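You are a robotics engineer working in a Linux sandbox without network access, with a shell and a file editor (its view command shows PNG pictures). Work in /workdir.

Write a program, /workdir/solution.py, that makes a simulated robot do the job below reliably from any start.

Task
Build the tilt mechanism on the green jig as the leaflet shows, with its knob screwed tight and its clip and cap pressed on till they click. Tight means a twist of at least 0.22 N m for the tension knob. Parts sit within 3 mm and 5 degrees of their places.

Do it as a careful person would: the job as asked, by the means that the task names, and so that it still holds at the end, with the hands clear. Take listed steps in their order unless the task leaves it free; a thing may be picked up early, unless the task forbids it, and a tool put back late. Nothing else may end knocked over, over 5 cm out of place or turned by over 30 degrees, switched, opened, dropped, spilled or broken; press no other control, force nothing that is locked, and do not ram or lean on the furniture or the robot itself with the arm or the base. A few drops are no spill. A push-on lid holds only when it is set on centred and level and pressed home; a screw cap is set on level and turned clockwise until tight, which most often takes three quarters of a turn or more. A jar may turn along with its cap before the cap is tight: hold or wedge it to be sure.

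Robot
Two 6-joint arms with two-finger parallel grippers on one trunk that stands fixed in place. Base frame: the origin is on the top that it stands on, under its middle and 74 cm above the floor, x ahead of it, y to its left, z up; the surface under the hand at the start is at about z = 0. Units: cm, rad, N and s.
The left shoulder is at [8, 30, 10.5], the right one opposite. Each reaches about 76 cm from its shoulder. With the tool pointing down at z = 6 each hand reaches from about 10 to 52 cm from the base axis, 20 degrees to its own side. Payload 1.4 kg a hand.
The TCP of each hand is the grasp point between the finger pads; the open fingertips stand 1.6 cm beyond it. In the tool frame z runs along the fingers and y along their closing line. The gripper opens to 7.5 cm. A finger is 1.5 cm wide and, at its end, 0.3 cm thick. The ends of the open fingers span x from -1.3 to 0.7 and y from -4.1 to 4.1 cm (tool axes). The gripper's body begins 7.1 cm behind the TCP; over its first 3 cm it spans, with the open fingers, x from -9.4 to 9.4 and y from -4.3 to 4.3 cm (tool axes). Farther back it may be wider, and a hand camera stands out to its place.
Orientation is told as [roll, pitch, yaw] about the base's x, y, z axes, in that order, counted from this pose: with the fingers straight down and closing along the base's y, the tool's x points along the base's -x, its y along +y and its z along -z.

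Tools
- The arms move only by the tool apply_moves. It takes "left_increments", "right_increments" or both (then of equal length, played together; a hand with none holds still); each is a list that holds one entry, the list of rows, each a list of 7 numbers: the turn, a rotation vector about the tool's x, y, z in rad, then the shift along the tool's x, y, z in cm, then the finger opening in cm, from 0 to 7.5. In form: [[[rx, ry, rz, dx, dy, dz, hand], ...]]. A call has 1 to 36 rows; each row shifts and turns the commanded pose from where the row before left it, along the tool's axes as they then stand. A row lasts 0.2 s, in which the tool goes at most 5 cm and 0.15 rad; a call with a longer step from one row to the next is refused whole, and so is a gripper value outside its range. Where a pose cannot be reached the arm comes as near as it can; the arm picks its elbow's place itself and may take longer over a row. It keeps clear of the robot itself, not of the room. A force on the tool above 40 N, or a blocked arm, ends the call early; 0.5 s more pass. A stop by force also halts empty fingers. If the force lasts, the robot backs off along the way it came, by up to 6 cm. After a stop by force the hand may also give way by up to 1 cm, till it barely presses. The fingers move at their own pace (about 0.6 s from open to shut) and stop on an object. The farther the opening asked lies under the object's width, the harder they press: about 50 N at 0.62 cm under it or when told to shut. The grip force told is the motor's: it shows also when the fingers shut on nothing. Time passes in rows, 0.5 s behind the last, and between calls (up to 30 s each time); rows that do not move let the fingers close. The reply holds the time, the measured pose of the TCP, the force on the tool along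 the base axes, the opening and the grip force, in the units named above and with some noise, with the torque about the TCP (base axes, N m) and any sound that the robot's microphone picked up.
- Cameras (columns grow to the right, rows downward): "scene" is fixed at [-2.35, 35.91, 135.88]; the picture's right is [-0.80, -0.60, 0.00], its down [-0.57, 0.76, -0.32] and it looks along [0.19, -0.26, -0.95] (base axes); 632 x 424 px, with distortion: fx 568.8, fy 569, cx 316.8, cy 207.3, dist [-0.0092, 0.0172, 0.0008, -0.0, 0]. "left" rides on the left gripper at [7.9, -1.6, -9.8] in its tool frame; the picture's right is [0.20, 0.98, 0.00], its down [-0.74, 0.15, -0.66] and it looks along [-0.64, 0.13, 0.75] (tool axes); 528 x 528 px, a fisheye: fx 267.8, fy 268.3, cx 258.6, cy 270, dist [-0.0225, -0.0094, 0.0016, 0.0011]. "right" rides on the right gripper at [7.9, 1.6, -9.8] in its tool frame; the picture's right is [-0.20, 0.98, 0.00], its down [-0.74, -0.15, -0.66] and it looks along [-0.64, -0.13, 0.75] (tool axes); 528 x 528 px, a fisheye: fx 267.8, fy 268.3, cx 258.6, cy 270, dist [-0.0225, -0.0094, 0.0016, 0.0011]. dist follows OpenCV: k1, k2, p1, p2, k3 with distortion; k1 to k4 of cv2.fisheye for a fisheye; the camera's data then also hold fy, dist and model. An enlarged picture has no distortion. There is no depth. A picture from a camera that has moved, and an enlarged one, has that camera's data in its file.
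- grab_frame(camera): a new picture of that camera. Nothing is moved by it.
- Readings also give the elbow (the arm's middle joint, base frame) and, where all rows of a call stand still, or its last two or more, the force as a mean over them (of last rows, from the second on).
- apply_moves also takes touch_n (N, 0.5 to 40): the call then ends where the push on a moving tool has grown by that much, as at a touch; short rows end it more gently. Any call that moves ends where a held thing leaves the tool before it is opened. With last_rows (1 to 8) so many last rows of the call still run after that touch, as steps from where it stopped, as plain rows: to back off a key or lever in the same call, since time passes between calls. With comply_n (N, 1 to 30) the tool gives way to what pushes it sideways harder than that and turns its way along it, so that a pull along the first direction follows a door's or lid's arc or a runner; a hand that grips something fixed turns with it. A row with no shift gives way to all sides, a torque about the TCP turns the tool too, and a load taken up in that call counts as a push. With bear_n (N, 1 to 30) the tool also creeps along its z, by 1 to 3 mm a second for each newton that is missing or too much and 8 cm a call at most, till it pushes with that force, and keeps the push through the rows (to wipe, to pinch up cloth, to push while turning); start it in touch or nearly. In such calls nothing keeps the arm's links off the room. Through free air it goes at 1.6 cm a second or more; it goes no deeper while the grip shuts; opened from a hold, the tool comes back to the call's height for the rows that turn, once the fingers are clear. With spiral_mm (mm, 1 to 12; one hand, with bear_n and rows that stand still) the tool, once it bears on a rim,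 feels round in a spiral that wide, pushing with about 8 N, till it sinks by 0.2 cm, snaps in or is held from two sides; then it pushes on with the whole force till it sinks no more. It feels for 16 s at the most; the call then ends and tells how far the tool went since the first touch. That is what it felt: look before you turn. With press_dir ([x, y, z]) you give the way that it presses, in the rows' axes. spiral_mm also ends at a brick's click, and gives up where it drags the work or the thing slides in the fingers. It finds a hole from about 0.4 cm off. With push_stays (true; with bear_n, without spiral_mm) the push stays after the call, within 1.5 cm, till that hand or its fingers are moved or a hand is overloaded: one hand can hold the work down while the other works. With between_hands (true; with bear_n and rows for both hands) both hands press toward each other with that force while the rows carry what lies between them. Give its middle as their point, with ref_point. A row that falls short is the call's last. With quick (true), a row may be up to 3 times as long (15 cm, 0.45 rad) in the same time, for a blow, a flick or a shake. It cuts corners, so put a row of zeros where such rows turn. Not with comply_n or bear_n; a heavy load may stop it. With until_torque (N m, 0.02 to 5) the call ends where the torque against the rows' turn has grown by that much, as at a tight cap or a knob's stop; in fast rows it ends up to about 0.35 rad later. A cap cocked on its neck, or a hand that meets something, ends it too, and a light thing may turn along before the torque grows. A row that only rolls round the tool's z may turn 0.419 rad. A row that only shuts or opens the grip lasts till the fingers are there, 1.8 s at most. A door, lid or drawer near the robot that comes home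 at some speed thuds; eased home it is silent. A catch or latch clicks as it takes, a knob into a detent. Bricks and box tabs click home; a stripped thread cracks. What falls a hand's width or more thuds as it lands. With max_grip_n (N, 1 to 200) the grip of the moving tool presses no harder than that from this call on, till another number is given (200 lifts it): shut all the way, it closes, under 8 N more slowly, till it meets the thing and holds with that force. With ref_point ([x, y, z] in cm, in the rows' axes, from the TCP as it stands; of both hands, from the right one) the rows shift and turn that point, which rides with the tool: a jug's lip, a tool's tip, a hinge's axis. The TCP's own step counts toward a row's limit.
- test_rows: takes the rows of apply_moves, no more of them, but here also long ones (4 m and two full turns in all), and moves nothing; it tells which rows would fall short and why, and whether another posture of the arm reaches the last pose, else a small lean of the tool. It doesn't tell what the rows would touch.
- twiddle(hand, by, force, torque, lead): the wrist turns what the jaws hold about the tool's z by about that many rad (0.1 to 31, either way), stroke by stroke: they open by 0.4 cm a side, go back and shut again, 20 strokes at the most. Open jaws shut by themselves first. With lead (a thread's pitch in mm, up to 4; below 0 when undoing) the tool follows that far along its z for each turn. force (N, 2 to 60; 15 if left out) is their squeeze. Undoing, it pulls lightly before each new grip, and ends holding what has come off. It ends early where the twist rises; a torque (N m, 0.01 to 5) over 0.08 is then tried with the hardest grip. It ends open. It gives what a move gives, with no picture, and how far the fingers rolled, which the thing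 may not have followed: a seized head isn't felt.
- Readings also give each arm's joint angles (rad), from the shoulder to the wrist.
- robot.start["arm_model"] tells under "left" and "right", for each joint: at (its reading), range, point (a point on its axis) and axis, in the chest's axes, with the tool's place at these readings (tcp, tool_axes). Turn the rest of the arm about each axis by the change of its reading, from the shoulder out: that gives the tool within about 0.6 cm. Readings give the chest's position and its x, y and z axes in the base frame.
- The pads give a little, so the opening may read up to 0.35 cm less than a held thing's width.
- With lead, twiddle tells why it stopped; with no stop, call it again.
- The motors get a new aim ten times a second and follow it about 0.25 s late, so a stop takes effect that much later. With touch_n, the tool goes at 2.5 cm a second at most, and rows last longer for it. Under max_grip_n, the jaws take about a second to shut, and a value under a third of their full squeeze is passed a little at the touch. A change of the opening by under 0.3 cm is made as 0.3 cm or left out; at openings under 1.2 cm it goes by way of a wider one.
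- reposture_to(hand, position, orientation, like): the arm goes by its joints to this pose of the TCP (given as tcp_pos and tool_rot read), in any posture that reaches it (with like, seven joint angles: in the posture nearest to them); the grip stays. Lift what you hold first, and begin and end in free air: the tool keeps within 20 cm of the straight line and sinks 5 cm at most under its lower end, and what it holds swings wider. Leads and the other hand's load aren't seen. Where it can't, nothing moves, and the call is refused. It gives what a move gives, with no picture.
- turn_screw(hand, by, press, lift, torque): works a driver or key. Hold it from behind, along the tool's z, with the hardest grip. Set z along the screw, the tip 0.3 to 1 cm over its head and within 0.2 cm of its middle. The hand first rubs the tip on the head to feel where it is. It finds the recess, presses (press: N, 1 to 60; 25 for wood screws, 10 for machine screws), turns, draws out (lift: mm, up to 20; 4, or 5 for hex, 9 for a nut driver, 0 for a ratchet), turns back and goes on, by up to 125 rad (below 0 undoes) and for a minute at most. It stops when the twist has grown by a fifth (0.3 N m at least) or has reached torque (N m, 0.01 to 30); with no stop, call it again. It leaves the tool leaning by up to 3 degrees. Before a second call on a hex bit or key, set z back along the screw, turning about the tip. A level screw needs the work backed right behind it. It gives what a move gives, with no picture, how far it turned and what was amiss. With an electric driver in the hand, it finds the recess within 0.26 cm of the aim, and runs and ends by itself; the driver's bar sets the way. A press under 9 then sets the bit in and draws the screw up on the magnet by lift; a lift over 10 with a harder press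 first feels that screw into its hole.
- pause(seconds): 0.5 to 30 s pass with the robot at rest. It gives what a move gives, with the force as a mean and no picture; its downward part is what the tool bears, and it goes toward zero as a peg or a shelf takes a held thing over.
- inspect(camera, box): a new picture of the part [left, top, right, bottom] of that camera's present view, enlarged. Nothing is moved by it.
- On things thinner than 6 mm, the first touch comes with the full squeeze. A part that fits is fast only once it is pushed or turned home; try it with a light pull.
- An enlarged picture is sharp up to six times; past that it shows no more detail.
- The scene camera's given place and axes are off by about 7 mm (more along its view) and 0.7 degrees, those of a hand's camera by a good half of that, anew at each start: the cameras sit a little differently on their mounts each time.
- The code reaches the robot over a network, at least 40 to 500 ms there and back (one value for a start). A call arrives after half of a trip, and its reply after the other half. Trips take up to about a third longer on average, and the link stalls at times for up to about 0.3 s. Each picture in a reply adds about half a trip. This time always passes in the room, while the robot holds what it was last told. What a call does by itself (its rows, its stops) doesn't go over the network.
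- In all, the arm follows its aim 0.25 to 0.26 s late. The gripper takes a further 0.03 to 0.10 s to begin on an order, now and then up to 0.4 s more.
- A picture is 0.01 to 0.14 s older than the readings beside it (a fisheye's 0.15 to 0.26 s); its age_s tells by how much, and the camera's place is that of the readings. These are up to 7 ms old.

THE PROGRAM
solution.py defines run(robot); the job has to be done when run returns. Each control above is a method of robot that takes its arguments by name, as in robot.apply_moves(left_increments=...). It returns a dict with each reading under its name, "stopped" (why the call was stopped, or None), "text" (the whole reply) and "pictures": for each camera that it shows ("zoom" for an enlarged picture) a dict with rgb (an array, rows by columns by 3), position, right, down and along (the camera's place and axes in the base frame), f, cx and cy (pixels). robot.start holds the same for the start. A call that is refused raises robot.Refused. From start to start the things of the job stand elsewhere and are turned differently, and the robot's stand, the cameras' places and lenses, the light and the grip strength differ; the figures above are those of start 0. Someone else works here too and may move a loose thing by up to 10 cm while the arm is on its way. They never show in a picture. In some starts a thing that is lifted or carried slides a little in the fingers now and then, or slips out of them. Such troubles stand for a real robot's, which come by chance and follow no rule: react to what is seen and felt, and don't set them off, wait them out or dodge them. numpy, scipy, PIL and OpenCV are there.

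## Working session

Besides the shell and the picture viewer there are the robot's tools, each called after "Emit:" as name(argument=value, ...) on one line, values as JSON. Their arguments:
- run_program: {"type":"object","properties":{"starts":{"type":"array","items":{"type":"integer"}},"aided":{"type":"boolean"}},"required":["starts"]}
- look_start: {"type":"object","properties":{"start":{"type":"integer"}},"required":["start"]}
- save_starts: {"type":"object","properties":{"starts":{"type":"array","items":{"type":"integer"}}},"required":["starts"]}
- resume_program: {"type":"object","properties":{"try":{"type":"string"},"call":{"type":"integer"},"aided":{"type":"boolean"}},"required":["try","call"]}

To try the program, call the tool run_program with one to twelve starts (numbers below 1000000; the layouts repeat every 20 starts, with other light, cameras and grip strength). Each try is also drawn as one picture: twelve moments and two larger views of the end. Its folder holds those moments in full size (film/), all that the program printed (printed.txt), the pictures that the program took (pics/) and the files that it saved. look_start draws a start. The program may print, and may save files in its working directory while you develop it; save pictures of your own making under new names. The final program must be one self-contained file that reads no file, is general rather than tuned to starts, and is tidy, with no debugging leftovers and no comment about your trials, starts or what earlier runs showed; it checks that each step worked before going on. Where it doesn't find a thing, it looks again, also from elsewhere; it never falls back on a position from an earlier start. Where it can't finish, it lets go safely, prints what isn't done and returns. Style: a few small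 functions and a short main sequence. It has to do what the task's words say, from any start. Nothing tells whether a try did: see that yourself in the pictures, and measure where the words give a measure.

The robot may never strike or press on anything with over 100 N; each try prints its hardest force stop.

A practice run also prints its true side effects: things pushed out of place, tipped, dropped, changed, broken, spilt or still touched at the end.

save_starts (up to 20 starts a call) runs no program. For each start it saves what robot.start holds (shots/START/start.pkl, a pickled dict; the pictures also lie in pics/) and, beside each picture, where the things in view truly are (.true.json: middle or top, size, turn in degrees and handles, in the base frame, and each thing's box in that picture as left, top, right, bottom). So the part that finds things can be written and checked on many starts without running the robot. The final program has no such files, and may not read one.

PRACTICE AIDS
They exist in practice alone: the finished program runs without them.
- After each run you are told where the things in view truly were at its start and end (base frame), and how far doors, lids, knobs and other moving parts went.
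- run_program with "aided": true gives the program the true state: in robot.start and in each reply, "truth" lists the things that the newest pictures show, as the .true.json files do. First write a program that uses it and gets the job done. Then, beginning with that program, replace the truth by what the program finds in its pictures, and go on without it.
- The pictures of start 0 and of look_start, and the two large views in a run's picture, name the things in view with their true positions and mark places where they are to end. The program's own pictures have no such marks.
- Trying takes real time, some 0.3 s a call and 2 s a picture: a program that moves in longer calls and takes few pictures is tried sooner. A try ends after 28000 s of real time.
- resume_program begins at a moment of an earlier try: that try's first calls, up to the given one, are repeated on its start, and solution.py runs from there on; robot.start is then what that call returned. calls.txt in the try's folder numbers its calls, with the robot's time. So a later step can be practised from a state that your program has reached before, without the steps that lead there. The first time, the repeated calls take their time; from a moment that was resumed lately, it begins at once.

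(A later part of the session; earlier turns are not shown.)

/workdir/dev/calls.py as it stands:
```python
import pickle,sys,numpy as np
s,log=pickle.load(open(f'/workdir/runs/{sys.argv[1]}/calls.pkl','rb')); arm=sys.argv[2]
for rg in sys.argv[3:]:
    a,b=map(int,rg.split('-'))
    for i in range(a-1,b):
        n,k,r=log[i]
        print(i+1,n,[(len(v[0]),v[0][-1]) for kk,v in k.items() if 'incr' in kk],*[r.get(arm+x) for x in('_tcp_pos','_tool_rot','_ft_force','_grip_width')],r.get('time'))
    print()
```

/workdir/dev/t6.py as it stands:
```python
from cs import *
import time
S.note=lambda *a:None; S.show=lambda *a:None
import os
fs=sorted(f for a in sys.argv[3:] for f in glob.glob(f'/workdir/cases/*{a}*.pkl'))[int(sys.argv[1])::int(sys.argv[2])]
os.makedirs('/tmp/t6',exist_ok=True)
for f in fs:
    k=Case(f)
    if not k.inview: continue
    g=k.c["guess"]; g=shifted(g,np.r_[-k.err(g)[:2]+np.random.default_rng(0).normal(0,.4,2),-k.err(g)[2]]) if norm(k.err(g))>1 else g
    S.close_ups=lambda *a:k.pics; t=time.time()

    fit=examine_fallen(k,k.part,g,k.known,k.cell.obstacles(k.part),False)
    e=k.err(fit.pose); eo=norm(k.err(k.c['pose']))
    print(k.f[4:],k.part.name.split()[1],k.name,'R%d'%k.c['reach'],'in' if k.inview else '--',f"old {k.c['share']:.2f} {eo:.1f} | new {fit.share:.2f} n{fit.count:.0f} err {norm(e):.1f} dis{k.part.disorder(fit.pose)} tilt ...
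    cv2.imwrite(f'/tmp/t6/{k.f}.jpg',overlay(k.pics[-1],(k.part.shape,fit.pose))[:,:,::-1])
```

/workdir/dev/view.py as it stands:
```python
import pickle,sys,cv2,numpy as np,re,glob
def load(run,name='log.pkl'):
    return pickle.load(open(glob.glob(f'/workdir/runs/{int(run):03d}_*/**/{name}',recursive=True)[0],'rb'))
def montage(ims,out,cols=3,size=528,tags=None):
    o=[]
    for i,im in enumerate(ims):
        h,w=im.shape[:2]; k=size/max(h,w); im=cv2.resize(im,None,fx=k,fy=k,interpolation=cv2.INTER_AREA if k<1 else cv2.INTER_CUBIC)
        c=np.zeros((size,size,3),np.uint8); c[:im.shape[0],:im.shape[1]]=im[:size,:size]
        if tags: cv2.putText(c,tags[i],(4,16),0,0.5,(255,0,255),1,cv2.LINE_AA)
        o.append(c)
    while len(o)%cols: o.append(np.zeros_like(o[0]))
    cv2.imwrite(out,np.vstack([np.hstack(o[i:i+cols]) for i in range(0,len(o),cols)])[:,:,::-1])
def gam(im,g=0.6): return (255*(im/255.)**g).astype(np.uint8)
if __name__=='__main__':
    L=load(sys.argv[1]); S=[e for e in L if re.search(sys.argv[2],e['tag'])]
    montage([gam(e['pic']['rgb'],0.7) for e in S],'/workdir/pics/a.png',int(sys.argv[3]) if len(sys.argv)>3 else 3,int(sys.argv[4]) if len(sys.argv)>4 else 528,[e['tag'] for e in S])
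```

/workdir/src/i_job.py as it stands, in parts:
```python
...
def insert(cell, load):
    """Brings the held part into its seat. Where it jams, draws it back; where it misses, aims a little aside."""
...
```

```bash
cd /workdir/runs; for s in 181 182 183 184 186 188 189; do echo == $s; awk '/CHECKPOINT height lever/{f=1} f' 033_start$s/notes.txt | grep 'TROUBLE\| fallen\|NO PLAN\|HUNCH\|SITS\|route' | cut -c1-130; done
```

```text
== 181
 216 TROUBLE the height lever isn't between the fingers
 222 fallen height lever scene 0.20 47.59 0 est-true [-25.34 51.22 -1.30] tilt 0 est tilt 0.02
 223 fallen height lever scene 0.24 54.12 0 est-true [-19.89 45.04 -1.30] tilt 0 est tilt 0.02
 224 fallen height lever scene 0.18 45.63 2 est-true [-11.50 2.93 1.47] tilt 0 est tilt 11.69
 225 fallen height lever scene 0.57 130.90 2 est-true [-0.13 0.09 0.09] tilt 0 est tilt 2.27
 231 fallen height lever left 0.40 80.33 0 est-true [23.06 20.07 -1.30] tilt 0 est tilt 0.01
 236 fallen height lever left 0.43 98.67 0 est-true [19.01 -0.57 -1.23] tilt 0 est tilt 0.02
 241 fallen height lever left 0.34 68.68 2 est-true [-11.00 3.81 -0.18] tilt 0 est tilt 13.63
 242 fallen height lever left 0.59 134.12 2 est-true [-3.40 -5.24 -0.31] tilt 0 est tilt 1.06
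 243 fallen height lever left 0.42 60.58 2 est-true [-3.65 3.23 0.12] tilt 0 est tilt 29.90
 244 fallen height lever left 0.23 55.00 2 est-true [-11.63 -3.10 -0.26] tilt 0 est tilt 29.22
 249 fallen height lever left 0.43 80.80 2 est-true [-4.24 -5.41 -0.57] tilt 0 est tilt 23.91
 250 fallen height lever left 0.56 131.65 2 est-true [-0.21 1.51 2.23] tilt 0 est tilt 33.72
 252 fallen height lever left 0.50 65.48 2 est-true [-12.06 3.08 1.10] tilt 0 est tilt 19.66
 254 fallen height lever left 0.14 27.65 0 est-true [-8.97 4.00 -0.61] tilt 0 est tilt 2.43
 260 fallen height lever left 0.30 94.27 2 est-true [-13.06 1.74 1.38] tilt 0 est tilt 11.43
 261 fallen height lever left 0.66 153.32 2 est-true [-0.21 -0.02 0.41] tilt 0 est tilt 9.97
 263 fallen height lever left 0.29 120.01 2 est-true [-6.03 7.23 0.08] tilt 0 est tilt 3.91
 264 fallen height lever left 0.40 82.55 2 est-true [-2.24 3.49 -0.20] tilt 0 est tilt 24.25
 269 fallen height lever left 0.19 42.64 2 est-true [-9.54 -5.27 -0.16] tilt 0 est tilt 8.14
 270 fallen height lever left 0.57 143.06 2 est-true [-4.80 4.78 0.15] tilt 0 est tilt 11.14
 271 fallen height lever left 0.28 59.15 2 est-true [-10.76 2.93 1.04] tilt 0 est tilt 25.71
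 272 fallen height lever left 0.44 69.92 2 est-true [-4.64 -7.97 0.91] tilt 0 est tilt 40.81
 278 fallen height lever right 0.16 6.09 0 est-true [15.64 -70.57 -1.30] tilt 0 est tilt 0.00
 287 fallen height lever right 0.26 53.62 2 est-true [-9.69 -5.09 0.97] tilt 0 est tilt 13.14
 288 fallen height lever right 0.36 65.39 2 est-true [-3.79 6.41 2.26] tilt 0 est tilt 24.85
 289 fallen height lever right 0.63 58.20 2 est-true [-3.09 -5.24 -1.11] tilt 0 est tilt 24.49
 294 fallen height lever right 0.32 59.66 0 est-true [-4.13 6.55 -1.46] tilt 0 est tilt 3.96
 296 fallen height lever right 0.19 63.05 2 est-true [-7.38 -3.26 -0.30] tilt 0 est tilt 4.87
 297 fallen height lever right 0.71 39.00 2 est-true [-3.02 -7.28 -1.23] tilt 0 est tilt 21.56
 298 fallen height lever right 0.61 111.50 2 est-true [-0.43 -0.90 0.24] tilt 0 est tilt 4.55
 303 fallen height lever right 0.29 66.70 2 est-true [-9.55 -5.31 1.51] tilt 0 est tilt 34.94
 304 fallen height lever right 0.33 57.67 2 est-true [-11.83 2.10 -0.33] tilt 0 est tilt 10.14
 305 fallen height lever right 0.58 60.07 2 est-true [-1.72 0.19 -0.22] tilt 0 est tilt 13.59
 306 fallen height lever right 0.50 92.75 2 est-true [-3.65 -7.53 0.66] tilt 0 est tilt 30.38
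 311 fallen height lever right 0.00 0 2 est-true [-32.83 16.44 0.83] tilt 0 est tilt 3.74
 312 fallen height lever right 0.36 48.47 2 est-true [-35.45 6.76 -0.62] tilt 0 est tilt 6.82
 313 fallen height lever right 0.16 30.95 2 est-true [-10.39 -1.29 -0.11] tilt 0 est tilt 1.87
 314 fallen height lever right 0.33 56.73 2 est-true [-4.23 7.30 -0.77] tilt 0 est tilt 32.41
 314 HUNCH height lever [-0.21 3.83 1.50]
 321 fallen height lever left 0.83 180.18 0 est-true [-0.15 0.08 -0.25] tilt 0 est tilt 2.93
 327 fallen height lever left 0.76 165.00 0 est-true [-0.21 -0.06 -0.20] tilt 0 est tilt 2.53
 327 SITS height lever TRUE [-5.40 4.00 2.00] yaw -90.0 tilt 0
 349 TROUBLE the rocker housing has slipped out of the fingers
 354 fallen rocker housing scene 0.79 325.83 2 est-true [-0.03 -0.03 0.03] tilt 26 est tilt 24.20
 360 fallen rocker housing left 0.86 306.89 2 est-true [-0.39 0.11 0.03] tilt 26 est tilt 25.68
 401 TROUBLE the rocker housing has slipped out of the fingers
 406 fallen rocker housing scene 0.63 237.46 2 est-true [0.83 0.14 -2.16] tilt 49 est tilt 50.11
 412 fallen rocker housing left 0.72 228.22 2 est-true [-0.29 -0.24 -3.36] tilt 49 est tilt 33.90
 418 fallen rocker housing left 0.62 240.67 2 est-true [-0.77 0.09 0.20] tilt 49 est tilt 54.11
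 424 fallen rocker housing left 0.81 302.64 2 est-true [-0.23 0.25 -0.11] tilt 49 est tilt 48.69
== 182
 223 TROUBLE the height lever isn't between the fingers
 229 fallen height lever scene 0.23 52.27 2 est-true [-9.35 -2.06 0.58] tilt 0 est tilt 27.50
 230 fallen height lever scene 0.37 80.40 0 est-true [-23.21 47.25 -1.30] tilt 0 est tilt 0.02
 231 fallen height lever scene 0.56 126.89 2 est-true [-0.22 -0.09 0.45] tilt 0 est tilt 4.12
 232 fallen height lever scene 0.30 76.22 0 est-true [-27.63 38.33 -1.29] tilt 0 est tilt 0.01
 238 fallen height lever left 0.17 38.98 2 est-true [8.78 21.05 0.38] tilt 0 est tilt 29.69
 239 fallen height lever left 0.29 66.03 0 est-true [8.29 30.46 -1.32] tilt 0 est tilt 0.01
 240 fallen height lever left 0.32 63.07 2 est-true [14.10 29.10 -1.63] tilt 0 est tilt 5.28
 245 fallen height lever left 0.25 57.50 2 est-true [5.35 23.73 0.92] tilt 0 est tilt 26.09
 246 fallen height lever left 0.22 51.74 0 est-true [7.67 30.48 -1.34] tilt 0 est tilt 0.00
 251 fallen height lever left 0.35 77.11 2 est-true [-4.85 5.47 -0.11] tilt 0 est tilt 6.59
 252 fallen height lever left 0.76 103.00 2 est-true [0.13 0.03 -0.17] tilt 0 est tilt 2.41
 258 fallen height lever left 0.90 175.00 2 est-true [-0.36 -0.01 0.13] tilt 0 est tilt 14.73
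 264 fallen height lever left 0.73 138.91 2 est-true [-0.45 -0.02 0.32] tilt 0 est tilt 13.76
 372 TROUBLE the rocker housing has slipped out of the fingers
 377 fallen rocker housing scene 0.83 336.13 2 est-true [-0.08 -0.10 0.02] tilt 8 est tilt 8.30
 383 fallen rocker housing left 0.78 301.31 2 est-true [-0.38 -0.09 -0.03] tilt 8 est tilt 7.90
 425 TROUBLE the rocker housing has slipped out of the fingers
 430 fallen rocker housing scene 0.85 360.68 2 est-true [-0.01 -0.04 0.10] tilt 13 est tilt 13.30
 436 fallen rocker housing left 0.81 313.43 2 est-true [-0.24 -0.02 -0.02] tilt 13 est tilt 12.72
== 183
 179 TROUBLE the height lever has slipped out of the fingers
 185 fallen height lever scene 0.67 166.10 2 est-true [-0.03 0.00 0.01] tilt 5 est tilt 4.93
 191 fallen height lever left 0.69 154.98 2 est-true [-0.09 -0.19 0.65] tilt 5 est tilt 31.27
 199 fallen height lever right 0.67 141.04 2 est-true [-0.24 -0.81 -0.16] tilt 5 est tilt 19.96
 207 fallen height lever left 0.49 104.99 2 est-true [-0.50 -0.05 0.27] tilt 5 est tilt 17.90
 335 TROUBLE the rocker housing isn't between the fingers
 340 fallen rocker housing scene 0.94 399.86 2 est-true [0.01 0.02 -0.05] tilt 12 est tilt 12.30
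 346 fallen rocker housing left 0.91 346.97 2 est-true [0.03 0.13 -0.05] tilt 12 est tilt 11.61
 392 TROUBLE the rocker housing has slipped out of the fingers
 397 fallen rocker housing scene 0.93 395.97 2 est-true [0.06 0.04 -0.14] tilt 18 est tilt 17.51
 403 fallen rocker housing left 0.74 284.47 2 est-true [-0.20 0.05 -0.04] tilt 18 est tilt 17.94
== 184
 187 TROUBLE the height lever has slipped out of the fingers
 193 fallen height lever scene 0.60 153.17 0 est-true [-0.06 -0.06 0.01] tilt 0 est tilt 0.12
 199 fallen height lever left 0.77 179.20 0 est-true [-0.12 0.27 -0.27] tilt 0 est tilt 0.16
 278 TROUBLE the rocker housing isn't between the fingers
 284 fallen rocker housing scene 0.51 177.15 2 est-true [4.61 -3.47 -5.02] tilt 41 est tilt 73.76
 290 fallen rocker housing right 0.54 183.63 2 est-true [3.96 -3.86 -4.83] tilt 41 est tilt 31.78
 296 fallen rocker housing right 0.57 138.50 2 est-true [3.38 -2.56 -1.01] tilt 61 est tilt 30.82
 304 fallen rocker housing left 0.54 189.18 2 est-true [0.70 -1.57 0.47] tilt 61 est tilt 28.86
 310 fallen rocker housing left 0.66 232.37 2 est-true [1.44 -0.22 0.42] tilt 61 est tilt 30.74
 317 TROUBLE the rocker housing is no longer under the hand
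 324 fallen rocker housing left 0.57 209.22 2 est-true [0.25 -0.94 1.27] tilt 61 est tilt 28.39
 331 fallen rocker housing right 0.65 227.39 2 est-true [-1.20 -0.72 -0.49] tilt 61 est tilt 77.58
 339 fallen rocker housing left 0.93 247.03 2 est-true [-0.03 0.13 -0.05] tilt 61 est tilt 60.45
 348 fallen rocker housing right 0.84 303.33 2 est-true [0.04 0.01 -0.00] tilt 61 est tilt 60.56
 395 fallen rocker housing right 0.83 320.00 0 est-true [-0.16 0.33 0.45] tilt 0 est tilt 0.60
 412 TROUBLE the rocker housing has slipped out of the fingers
 418 fallen rocker housing scene 0.68 235.85 2 est-true [0.34 -0.55 -1.43] tilt 30 est tilt 20.16
 424 fallen rocker housing left 0.87 332.23 2 est-true [-0.13 -0.06 -0.08] tilt 30 est tilt 29.01
 430 fallen rocker housing left 0.86 332.69 2 est-true [-0.12 -0.04 -0.10] tilt 30 est tilt 29.49
== 186
 178 TROUBLE the height lever isn't between the fingers
 184 fallen height lever scene 0.69 189.70 0 est-true [-0.02 -0.04 -0.01] tilt 0 est tilt 0.02
 190 fallen height lever left 0.66 145.85 0 est-true [-0.39 0.76 -0.13] tilt 0 est tilt 0.02
 255 TROUBLE the height lever isn't between the fingers
 261 fallen height lever scene 0.20 44.57 2 est-true [-9.23 -1.75 -0.18] tilt 0 est tilt 21.24
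 262 fallen height lever scene 0.63 144.58 2 est-true [-0.08 0.04 0.46] tilt 0 est tilt 11.25
 263 fallen height lever scene 0.08 11.03 2 est-true [-37.59 27.92 0.70] tilt 0 est tilt 11.12
 264 fallen height lever scene 0.23 61.58 2 est-true [-30.68 18.48 14.26] tilt 0 est tilt 21.89
 278 fallen height lever left 0.41 76.17 2 est-true [-3.66 3.07 0.17] tilt 0 est tilt 27.87
 279 fallen height lever left 0.60 135.96 2 est-true [-3.95 -8.69 0.46] tilt 0 est tilt 33.19
 280 fallen height lever left 0.79 101.26 0 est-true [0.71 -0.36 -0.54] tilt 0 est tilt 2.12
 286 fallen height lever left 0.76 152.00 2 est-true [-0.23 -0.24 0.24] tilt 0 est tilt 2.78
 292 fallen height lever left 0.79 177.00 2 est-true [-0.13 0.04 0.13] tilt 0 est tilt 13.38
 395 TROUBLE the rocker housing has slipped out of the fingers
 400 fallen rocker housing scene 0.93 393.80 2 est-true [0.07 -0.01 -0.20] tilt 19 est tilt 17.89
 406 fallen rocker housing left 0.88 338.07 2 est-true [-0.16 -0.05 -0.10] tilt 19 est tilt 18.49
 443 TROUBLE the rocker housing has slipped out of the fingers
 448 fallen rocker housing scene 0.92 386.68 2 est-true [0.03 -0.03 -0.16] tilt 14 est tilt 13.71
 454 fallen rocker housing left 0.90 343.00 2 est-true [-0.24 -0.01 -0.09] tilt 14 est tilt 14.22
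== 188
 200 TROUBLE the height lever isn't between the fingers
 206 fallen height lever scene 0.28 62.29 0 est-true [-41.99 26.80 -1.30] tilt 0 est tilt 0.00
 207 fallen height lever scene 0.65 131.08 2 est-true [-0.22 -0.14 0.29] tilt 0 est tilt 25.21
 213 fallen height lever left 0.72 167.62 2 est-true [-0.17 -0.17 -0.05] tilt 0 est tilt 22.57
 219 fallen height lever left 0.71 126.55 2 est-true [-0.44 0.77 1.25] tilt 0 est tilt 11.36
 225 fallen height lever left 0.89 188.84 2 est-true [-0.19 -0.02 0.36] tilt 0 est tilt 5.39
 347 TROUBLE the rocker housing isn't between the fingers
 352 fallen rocker housing scene 0.51 184.56 2 est-true [3.24 -2.49 -4.11] tilt 41 est tilt 19.26
 359 fallen rocker housing left 0.64 177.17 2 est-true [2.73 -0.98 -5.25] tilt 35 est tilt 115.32
 365 fallen rocker housing left 0.73 213.58 2 est-true [0.63 -1.57 -2.92] tilt 29 est tilt 30.57
 371 fallen rocker housing left 0.44 159.89 2 est-true [-6.30 1.01 1.56] tilt 9 est tilt 20.70
 373 fallen rocker housing left 0.84 308.12 2 est-true [-0.18 -0.09 0.04] tilt 9 est tilt 9.23
 379 fallen rocker housing left 0.81 294.47 2 est-true [-0.15 -0.02 -0.04] tilt 9 est tilt 8.61
 418 TROUBLE the rocker housing has slipped out of the fingers
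 423 fallen rocker housing scene 0.92 389.69 2 est-true [-0.05 0.04 -0.00] tilt 13 est tilt 12.49
 429 fallen rocker housing left 0.92 352.81 2 est-true [0.02 0.05 -0.04] tilt 13 est tilt 12.13
== 189
 226 TROUBLE the height lever isn't between the fingers
 232 fallen height lever scene 0.34 84.96 2 est-true [-34.79 9.79 14.85] tilt 0 est tilt 24.98
 234 fallen height lever scene 0.41 149.54 0 est-true [-27.50 27.61 -1.10] tilt 0 est tilt 1.97
 235 fallen height lever scene 0.24 45.16 2 est-true [-10.05 0.98 -0.15] tilt 0 est tilt 25.23
 236 fallen height lever scene 0.59 134.78 2 est-true [-0.09 -0.01 0.09] tilt 0 est tilt 5.46
 242 fallen height lever left 0.69 141.81 2 est-true [18.06 16.37 -1.06] tilt 0 est tilt 21.31
 242 NO PLAN height lever [12.12 25.81 0.53] 2
 246 fallen height lever scene 0.36 87.52 2 est-true [-34.83 9.46 14.88] tilt 0 est tilt 25.94
 247 fallen height lever scene 0.25 58.35 2 est-true [-9.01 -0.64 0.61] tilt 0 est tilt 24.96
 248 fallen height lever scene 0.61 138.89 2 est-true [-0.09 -0.02 0.38] tilt 0 est tilt 11.42
 254 fallen height lever left 0.90 191.85 2 est-true [-0.26 -0.05 0.29] tilt 0 est tilt 3.04
 254 SITS height lever TRUE [-5.50 4.00 2.00] yaw -90.0 tilt 0
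 296 TROUBLE the rocker housing isn't between the fingers
 301 fallen rocker housing scene 0.66 242.67 2 est-true [0.15 -0.10 -1.15] tilt 43 est tilt 19.89
 307 fallen rocker housing left 0.78 280.78 2 est-true [-0.04 0.10 0.13] tilt 43 est tilt 34.57
 313 fallen rocker housing left 0.78 281.30 2 est-true [-0.17 0.09 0.10] tilt 43 est tilt 45.15
 352 TROUBLE the rocker housing has slipped out of the fingers
 357 fallen rocker housing scene 0.87 353.02 2 est-true [0.00 0.02 0.07] tilt 2 est tilt 1.61
 363 fallen rocker housing left 0.86 305.01 2 est-true [-0.13 0.17 -0.05] tilt 2 est tilt 2.39
```

```bash
cd /workdir/dev; python3 calls.py 033_start180 left 205-236 | grep -v 'inspect\|grab' | cut -c1-200; sed -n '/^ 20[2-9]\|^ 2[1-3][0-9]/p' ../runs/033_start180/notes.txt | cut -c1-200; cat ov.py
```

```text
205 apply_moves [(1, [0.0, 0.0, 0.0, 0.0, -0.0, 0.0, 4.2])] [8.17, 52.16, 17.02] [0.019, -0.192, 1.454] [1.2, 2.8, 2.2] 4.21 293.7
206 apply_moves [(27, [-0.0, 0.0, -0.0, -0.0, 0.0, -0.0, 4.2])] [40.32, 13.49, 7.93] [0.005, -0.44, -0.279] [-1.9, 1.1, -0.2] 4.21 299.9
207 pause [] [40.32, 13.49, 7.92] [0.005, -0.44, -0.279] [-1.2, 0.9, 0.2] 4.21 301.1
209 apply_moves [(3, [0.004, 0.001, 0.01, 0.02, -0.11, 1.46, 4.2])] [42.05, 12.65, 3.97] [0.009, -0.445, -0.304] [0.2, -0.8, 1.3] 4.21 309.6
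210 apply_moves [(1, [0.004, -0.002, 0.003, 0.0, -0.17, 0.14, 4.2])] [42.0, 12.49, 3.69] [0.009, -0.442, -0.307] [-2.7, 1.0, -0.1] 4.21 310.6
211 pause [] [42.01, 12.49, 3.69] [0.009, -0.442, -0.307] [-1.3, 2.7, 1.2] 4.21 311.8
214 apply_moves [(2, [-0.001, 0.002, -0.001, 0.02, 0.02, 1.1, 4.2])] [42.58, 12.34, 2.3] [0.009, -0.437, -0.314] [-7.5, 5.0, 16.1] 4.19 314.1
215 apply_moves [(1, [0.002, -0.004, -0.001, -0.24, -0.16, 0.11, 4.2])] [42.6, 12.25, 2.28] [0.011, -0.424, -0.316] [-8.9, 5.6, 17.5] 4.19 315.0
216 apply_moves [(1, [0.002, -0.011, -0.002, -0.22, -0.12, 0.1, 4.2])] [42.59, 12.2, 2.26] [0.011, -0.422, -0.319] [-6.2, 4.6, 19.8] 4.16 315.9
217 apply_moves [(1, [0.001, -0.012, -0.004, -0.21, -0.09, 0.11, 4.2])] [42.58, 12.17, 2.22] [0.009, -0.424, -0.32] [-10.1, 8.0, 20.7] 4.16 316.9
218 apply_moves [(1, [0.0, -0.011, -0.004, -0.21, -0.08, 0.11, 4.2])] [42.57, 12.15, 2.22] [0.009, -0.427, -0.316] [-11.2, 8.5, 21.1] 4.16 317.8
219 apply_moves [(1, [0.001, -0.009, -0.002, -0.21, -0.06, 0.11, 4.2])] [42.57, 12.15, 2.22] [0.012, -0.431, -0.318] [-6.2, 6.6, 24.5] 4.16 318.7
220 apply_moves [(1, [0.002, -0.007, -0.003, -0.21, -0.06, 0.11, 4.2])] [42.58, 12.15, 2.13] [0.012, -0.429, -0.318] [-9.3, 8.3, 26.2] 4.16 319.6
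221 apply_moves [(1, [0.002, -0.008, -0.003, -0.21, -0.07, 0.11, 4.2])] [42.59, 12.16, 2.01] [0.014, -0.422, -0.317] [-9.8, 7.9, 25.6] 4.16 320.5
222 pause [] [42.59, 12.16, 2.01] [0.014, -0.422, -0.317] [-10.0, 8.2, 26.1] 4.16 321.7
225 apply_moves [(2, [-0.006, 0.034, 0.009, 0.87, 0.28, -0.18, 4.2])] [42.53, 12.27, 2.15] [0.009, -0.424, -0.316] [-7.9, 5.0, 24.5] 4.16 324.1
226 apply_moves [(1, [0.001, -0.008, -0.003, -0.24, -0.17, 0.11, 4.2])] [42.5, 12.2, 2.05] [0.01, -0.424, -0.318] [-4.9, 5.7, 26.3] 4.16 325.0
227 apply_moves [(1, [0.001, -0.008, -0.004, -0.24, -0.13, 0.12, 4.2])] [42.54, 12.16, 1.99] [0.012, -0.417, -0.32] [-9.1, 8.7, 24.0] 4.16 326.0
228 apply_moves [(1, [0.002, -0.012, -0.005, -0.22, -0.11, 0.11, 4.2])] [42.52, 12.15, 1.97] [0.019, -0.421, -0.316] [-6.2, 7.7, 27.2] 4.16 326.9
229 apply_moves [(1, [0.007, -0.01, -0.004, -0.22, -0.1, 0.11, 4.2])] [42.47, 12.17, 1.84] [0.018, -0.417, -0.317] [-11.6, 7.4, 24.4] 4.16 327.8
230 apply_moves [(1, [0.006, -0.012, -0.004, -0.25, -0.11, 0.13, 4.2])] [42.47, 12.16, 1.79] [0.013, -0.417, -0.313] [-10.0, 7.2, 29.0] 4.16 328.7
231 apply_moves [(1, [0.004, -0.012, -0.002, -0.25, -0.1, 0.13, 4.2])] [42.49, 12.14, 1.77] [0.012, -0.419, -0.316] [-10.0, 8.8, 31.3] 4.13 329.6
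232 apply_moves [(1, [0.003, -0.011, -0.003, -0.23, -0.09, 0.13, 4.2])] [42.49, 12.15, 1.74] [0.011, -0.423, -0.314] [-10.2, 10.4, 33.5] 4.13 330.6
233 apply_moves [(2, [-0.0, 0.0, -0.0, -0.6, -0.04, -1.07, 4.2])] [43.87, 11.28, 3.27] [-0.007, -0.48, -0.293] [-2.2, 1.6, -2.3] 4.21 331.7
234 apply_moves [(1, [-0.0, 0.0, -0.0, -0.0, 0.0, -0.0, 0.0])] [44.49, 10.75, 3.7] [-0.023, -0.506, -0.284] [-2.4, 2.2, -0.2] 0.0 333.3
235 pause [] [44.49, 10.75, 3.7] [-0.023, -0.506, -0.284] [-3.9, 1.5, 0.7] 0.0 334.5
236 apply_moves [(1, [-0.0, 0.0, -0.0, -0.0, 0.0, -0.0, 1.0])] [44.4, 10.8, 3.59] [-0.026, -0.506, -0.285] [3.4, -2.2, 0.2] 1.0 335.6

 202 fallen height lever scene 0.53 120.22 0 est-true [-0.00 0.17 0.00] tilt 0 est tilt 0.02
 204 plan height lever 9.64 left 2.20 -0.29 0.45 [0.08 4.07 1.30] [0.00 0.00 0.00] goal tilt 0.00 True
 208 fallen height lever left 0.69 160.48 0 est-true [-0.16 0.06 0.08] tilt 0 est tilt 0.13
 208 hover [0.05 0.13 -1.94 -0.22 -0.28 0.06]
 213 sight height lever 0.81 327.95 [0.04 0.21 -0.04 0.07 -0.13 -0.33] -0.27
 224 sight height lever 0.74 293.66 [0.05 0.29 0.10 -0.06 -0.07 -0.45] -0.72
 235 grip 0.00 35.50 [-3.90 1.50 0.70] [2.33 0.00 3.24]
 235 TROUBLE the height lever isn't between the fingers
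"""ov.py RUN[:START] cols size FROM-TO|N ... : montage of overlays by call number"""
import sys,glob,cv2,os
sys.path.insert(0,'/workdir/dev')
from view import montage
run,*st=sys.argv[1].split(':')
d=sorted(glob.glob(f'/workdir/runs/{int(run):03d}_start{st[0] if st else "*"}'))[0] if run!='w' else '/tmp/w'
fs=[]
for a in sys.argv[4:]:
    lo,hi=(a.split('-')+[a])[:2]
    fs+=[f for f in sorted(glob.glob(d+'/ov/*.jpg')) if int(lo)<=int(os.path.basename(f)[:4])<=int(hi)]
montage([cv2.imread(f)[:,:,::-1] for f in fs],'/workdir/pics/a.png',int(sys.argv[2]),int(sys.argv[3]),[os.path.basename(f)[:4] for f in fs]); print(len(fs))
```

```bash
cd /workdir/dev; for d in ../runs/033_start*; do for f in $d/cases/*.pkl; do cp $f /workdir/cases/$(basename $d)_$(basename $f); done; done; ls /workdir/cases | wc -l; python3 - <<'EOF'
import sys,glob,cv2
sys.path.insert(0,'/workdir/dev')
from view import montage
L=[(184,284),(184,290),(184,296),(184,304),(188,352),(188,359),(188,365),(188,371),(180,483),(180,490),(180,496),(181,412)]
fs=[sorted(glob.glob(f'/workdir/runs/033_start{s}/ov/{c:04d}_*.jpg'))[-1] for s,c in L]
montage([cv2.imread(f)[:,:,::-1] for f in fs],'/workdir/pics/a.png',4,400,[f'{s}:{c}' for s,c in L])
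EOF
```

```text
281
```

View /workdir/pics/a.png

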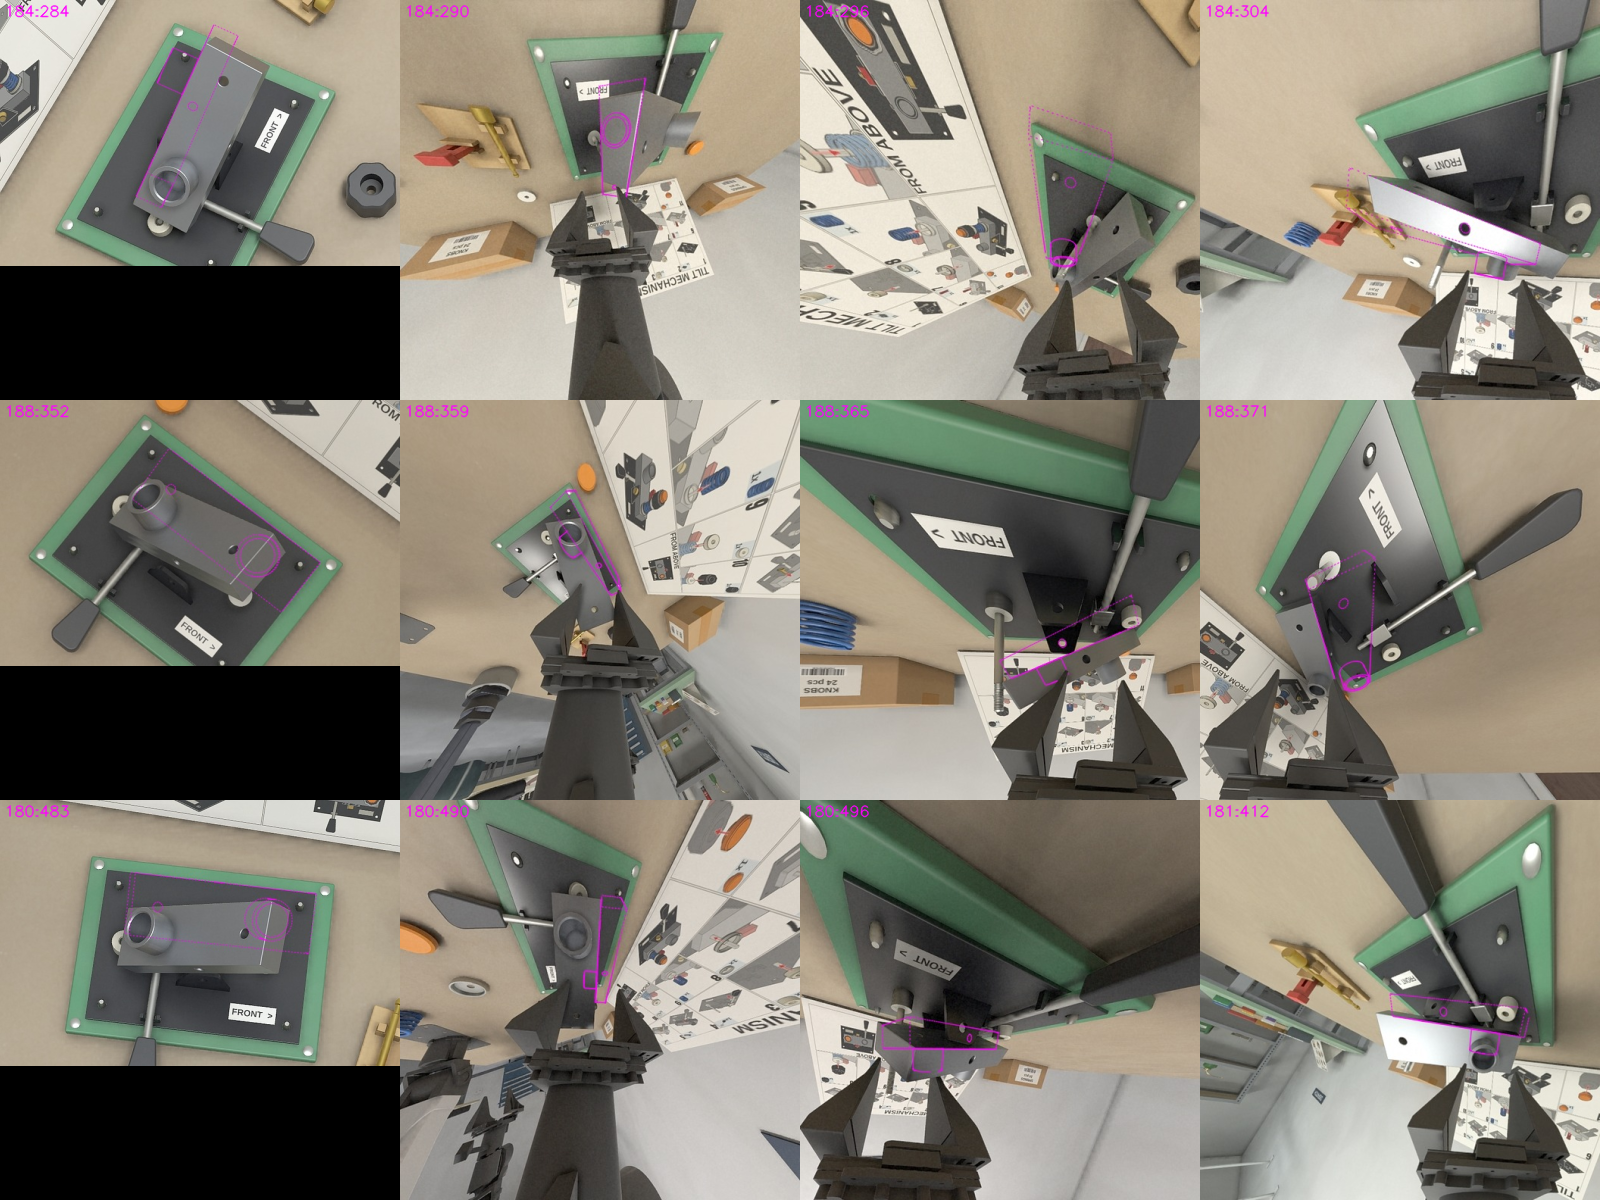

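```bash
cd /workdir/dev; grep -h 'guess height' ../runs/033_start{181,182,186,188,189}/notes.txt | awk '$1>200' | head -60 | cut -c1-70 | awk '{printf "%s | ", $0} NR%3==0{print ""}'; python3 - <<'EOF'
import sys,glob,cv2
sys.path.insert(0,'/workdir/dev')
from view import montage
L=[(181,221),(182,228),(189,231)]
fs=[sorted(glob.glob(f'/workdir/runs/033_start{s}/ov/{c:04d}_000.jpg'))[-1] for s,c in L]
montage([cv2.imread(f)[:,:,::-1] for f in fs],'/workdir/pics/a.png',3,600,[f'{s}:{c}' for s,c in L])
EOF
(OMP_NUM_THREADS=1 python3 t6.py 0 2 033_ > /tmp/a.txt & OMP_NUM_THREADS=1 python3 t6.py 1 2 033_ > /tmp/b.txt; wait); cat /tmp/a.txt /tmp/b.txt | sort > /tmp/base033.txt; grep -c . /tmp/base033.txt; grep -c WRONG /tmp/base033.txt
```

```text
 221 guess height lever 0.29 [-31.25 46.95 0.00] |  222 guess height lever 0.28 [-25.29 46.96 0.00] |  223 guess height lever 0.23 [-22.96 4.32 0.00] | 
 224 guess height lever 0.21 [-10.63 4.24 0.00] |  230 guess height lever 0.10 [12.93 30.47 0.00] |  235 guess height lever 0.17 [14.17 10.18 0.00] | 
 240 guess height lever 0.25 [-22.53 7.73 0.00] |  241 guess height lever 0.24 [-8.87 -7.68 0.00] |  242 guess height lever 0.24 [-5.76 13.58 0.00] | 
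 243 guess height lever 0.24 [-20.43 -5.20 0.00] |  248 guess height lever 0.28 [-9.91 -8.48 0.00] |  249 guess height lever 0.26 [1.23 3.50 0.00] | 
 250 guess height lever 0.26 [-23.97 3.66 0.00] |  252 guess height lever 0.25 [-18.78 13.60 0.00] |  258 guess height lever 0.29 [-23.96 4.00 0.00] | 
 260 guess height lever 0.27 [0.23 3.51 0.00] |  261 guess height lever 0.24 [-16.54 15.30 0.00] |  263 guess height lever 0.23 [-4.17 13.18 0.00] | 
 268 guess height lever 0.17 [-20.10 -5.53 0.00] |  269 guess height lever 0.17 [-5.42 13.58 0.00] |  270 guess height lever 0.17 [-22.53 7.73 0.00] | 
 271 guess height lever 0.16 [-8.54 -8.68 0.00] |  277 guess height lever 0.35 [3.64 -64.14 0.00] |  286 guess height lever 0.25 [-20.08 -2.20 0.00] | 
 287 guess height lever 0.25 [-7.37 16.57 0.00] |  288 guess height lever 0.22 [-8.86 -5.35 0.00] |  293 guess height lever 0.22 [-10.46 15.67 0.00] | 
 294 guess height lever 0.17 [-19.09 -3.21 0.00] |  296 guess height lever 0.15 [-6.19 -5.80 0.00] |  297 guess height lever 0.14 [0.52 9.91 0.00] | 
 302 guess height lever 0.26 [-20.08 -2.87 0.00] |  303 guess height lever 0.26 [-22.18 10.06 0.00] |  304 guess height lever 0.26 [-3.30 13.70 0.00] | 
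 305 guess height lever 0.22 [-8.53 -6.02 0.00] |  310 guess height lever 0.33 [-40.80 25.35 0.00] |  311 guess height lever 0.28 [-40.94 3.53 0.00] | 
 312 guess height lever 0.27 [-20.08 -2.53 0.00] |  313 guess height lever 0.26 [-13.15 17.31 0.00] |  228 guess height lever 0.25 [-22.83 4.08 0.00] | 
 229 guess height lever 0.23 [-28.14 56.12 0.00] |  230 guess height lever 0.22 [-11.50 4.10 0.00] |  231 guess height lever 0.21 [-27.39 42.73 0.00] | 
 237 guess height lever 0.16 [2.19 19.75 0.00] |  238 guess height lever 0.13 [3.85 42.57 0.00] |  239 guess height lever 0.11 [14.30 32.82 0.00] | 
 244 guess height lever 0.13 [0.16 20.22 0.00] |  245 guess height lever 0.12 [3.18 42.56 0.00] |  250 guess height lever 0.26 [-5.37 13.82 0.00] | 
 251 guess height lever 0.25 [0.70 3.13 0.00] |  290 guess height lever 0.56 [-21.30 4.08 0.00] |  291 guess height lever 0.28 [-44.16 4.36 0.00] | 
 226 guess height lever 0.54 [-22.14 4.29 0.00] |  260 guess height lever 0.24 [-23.00 4.29 0.00] |  261 guess height lever 0.22 [0.53 4.46 0.00] | 
 262 guess height lever 0.19 [-48.83 32.72 0.00] |  263 guess height lever 0.18 [-31.98 27.22 0.00] |  277 guess height lever 0.25 [-5.59 13.79 0.00] | 
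 278 guess height lever 0.23 [-8.40 -8.52 0.00] |  279 guess height lever 0.23 [0.87 3.13 0.00] |  205 guess height lever 0.31 [-50.84 28.52 0.00] | 
88
16
```

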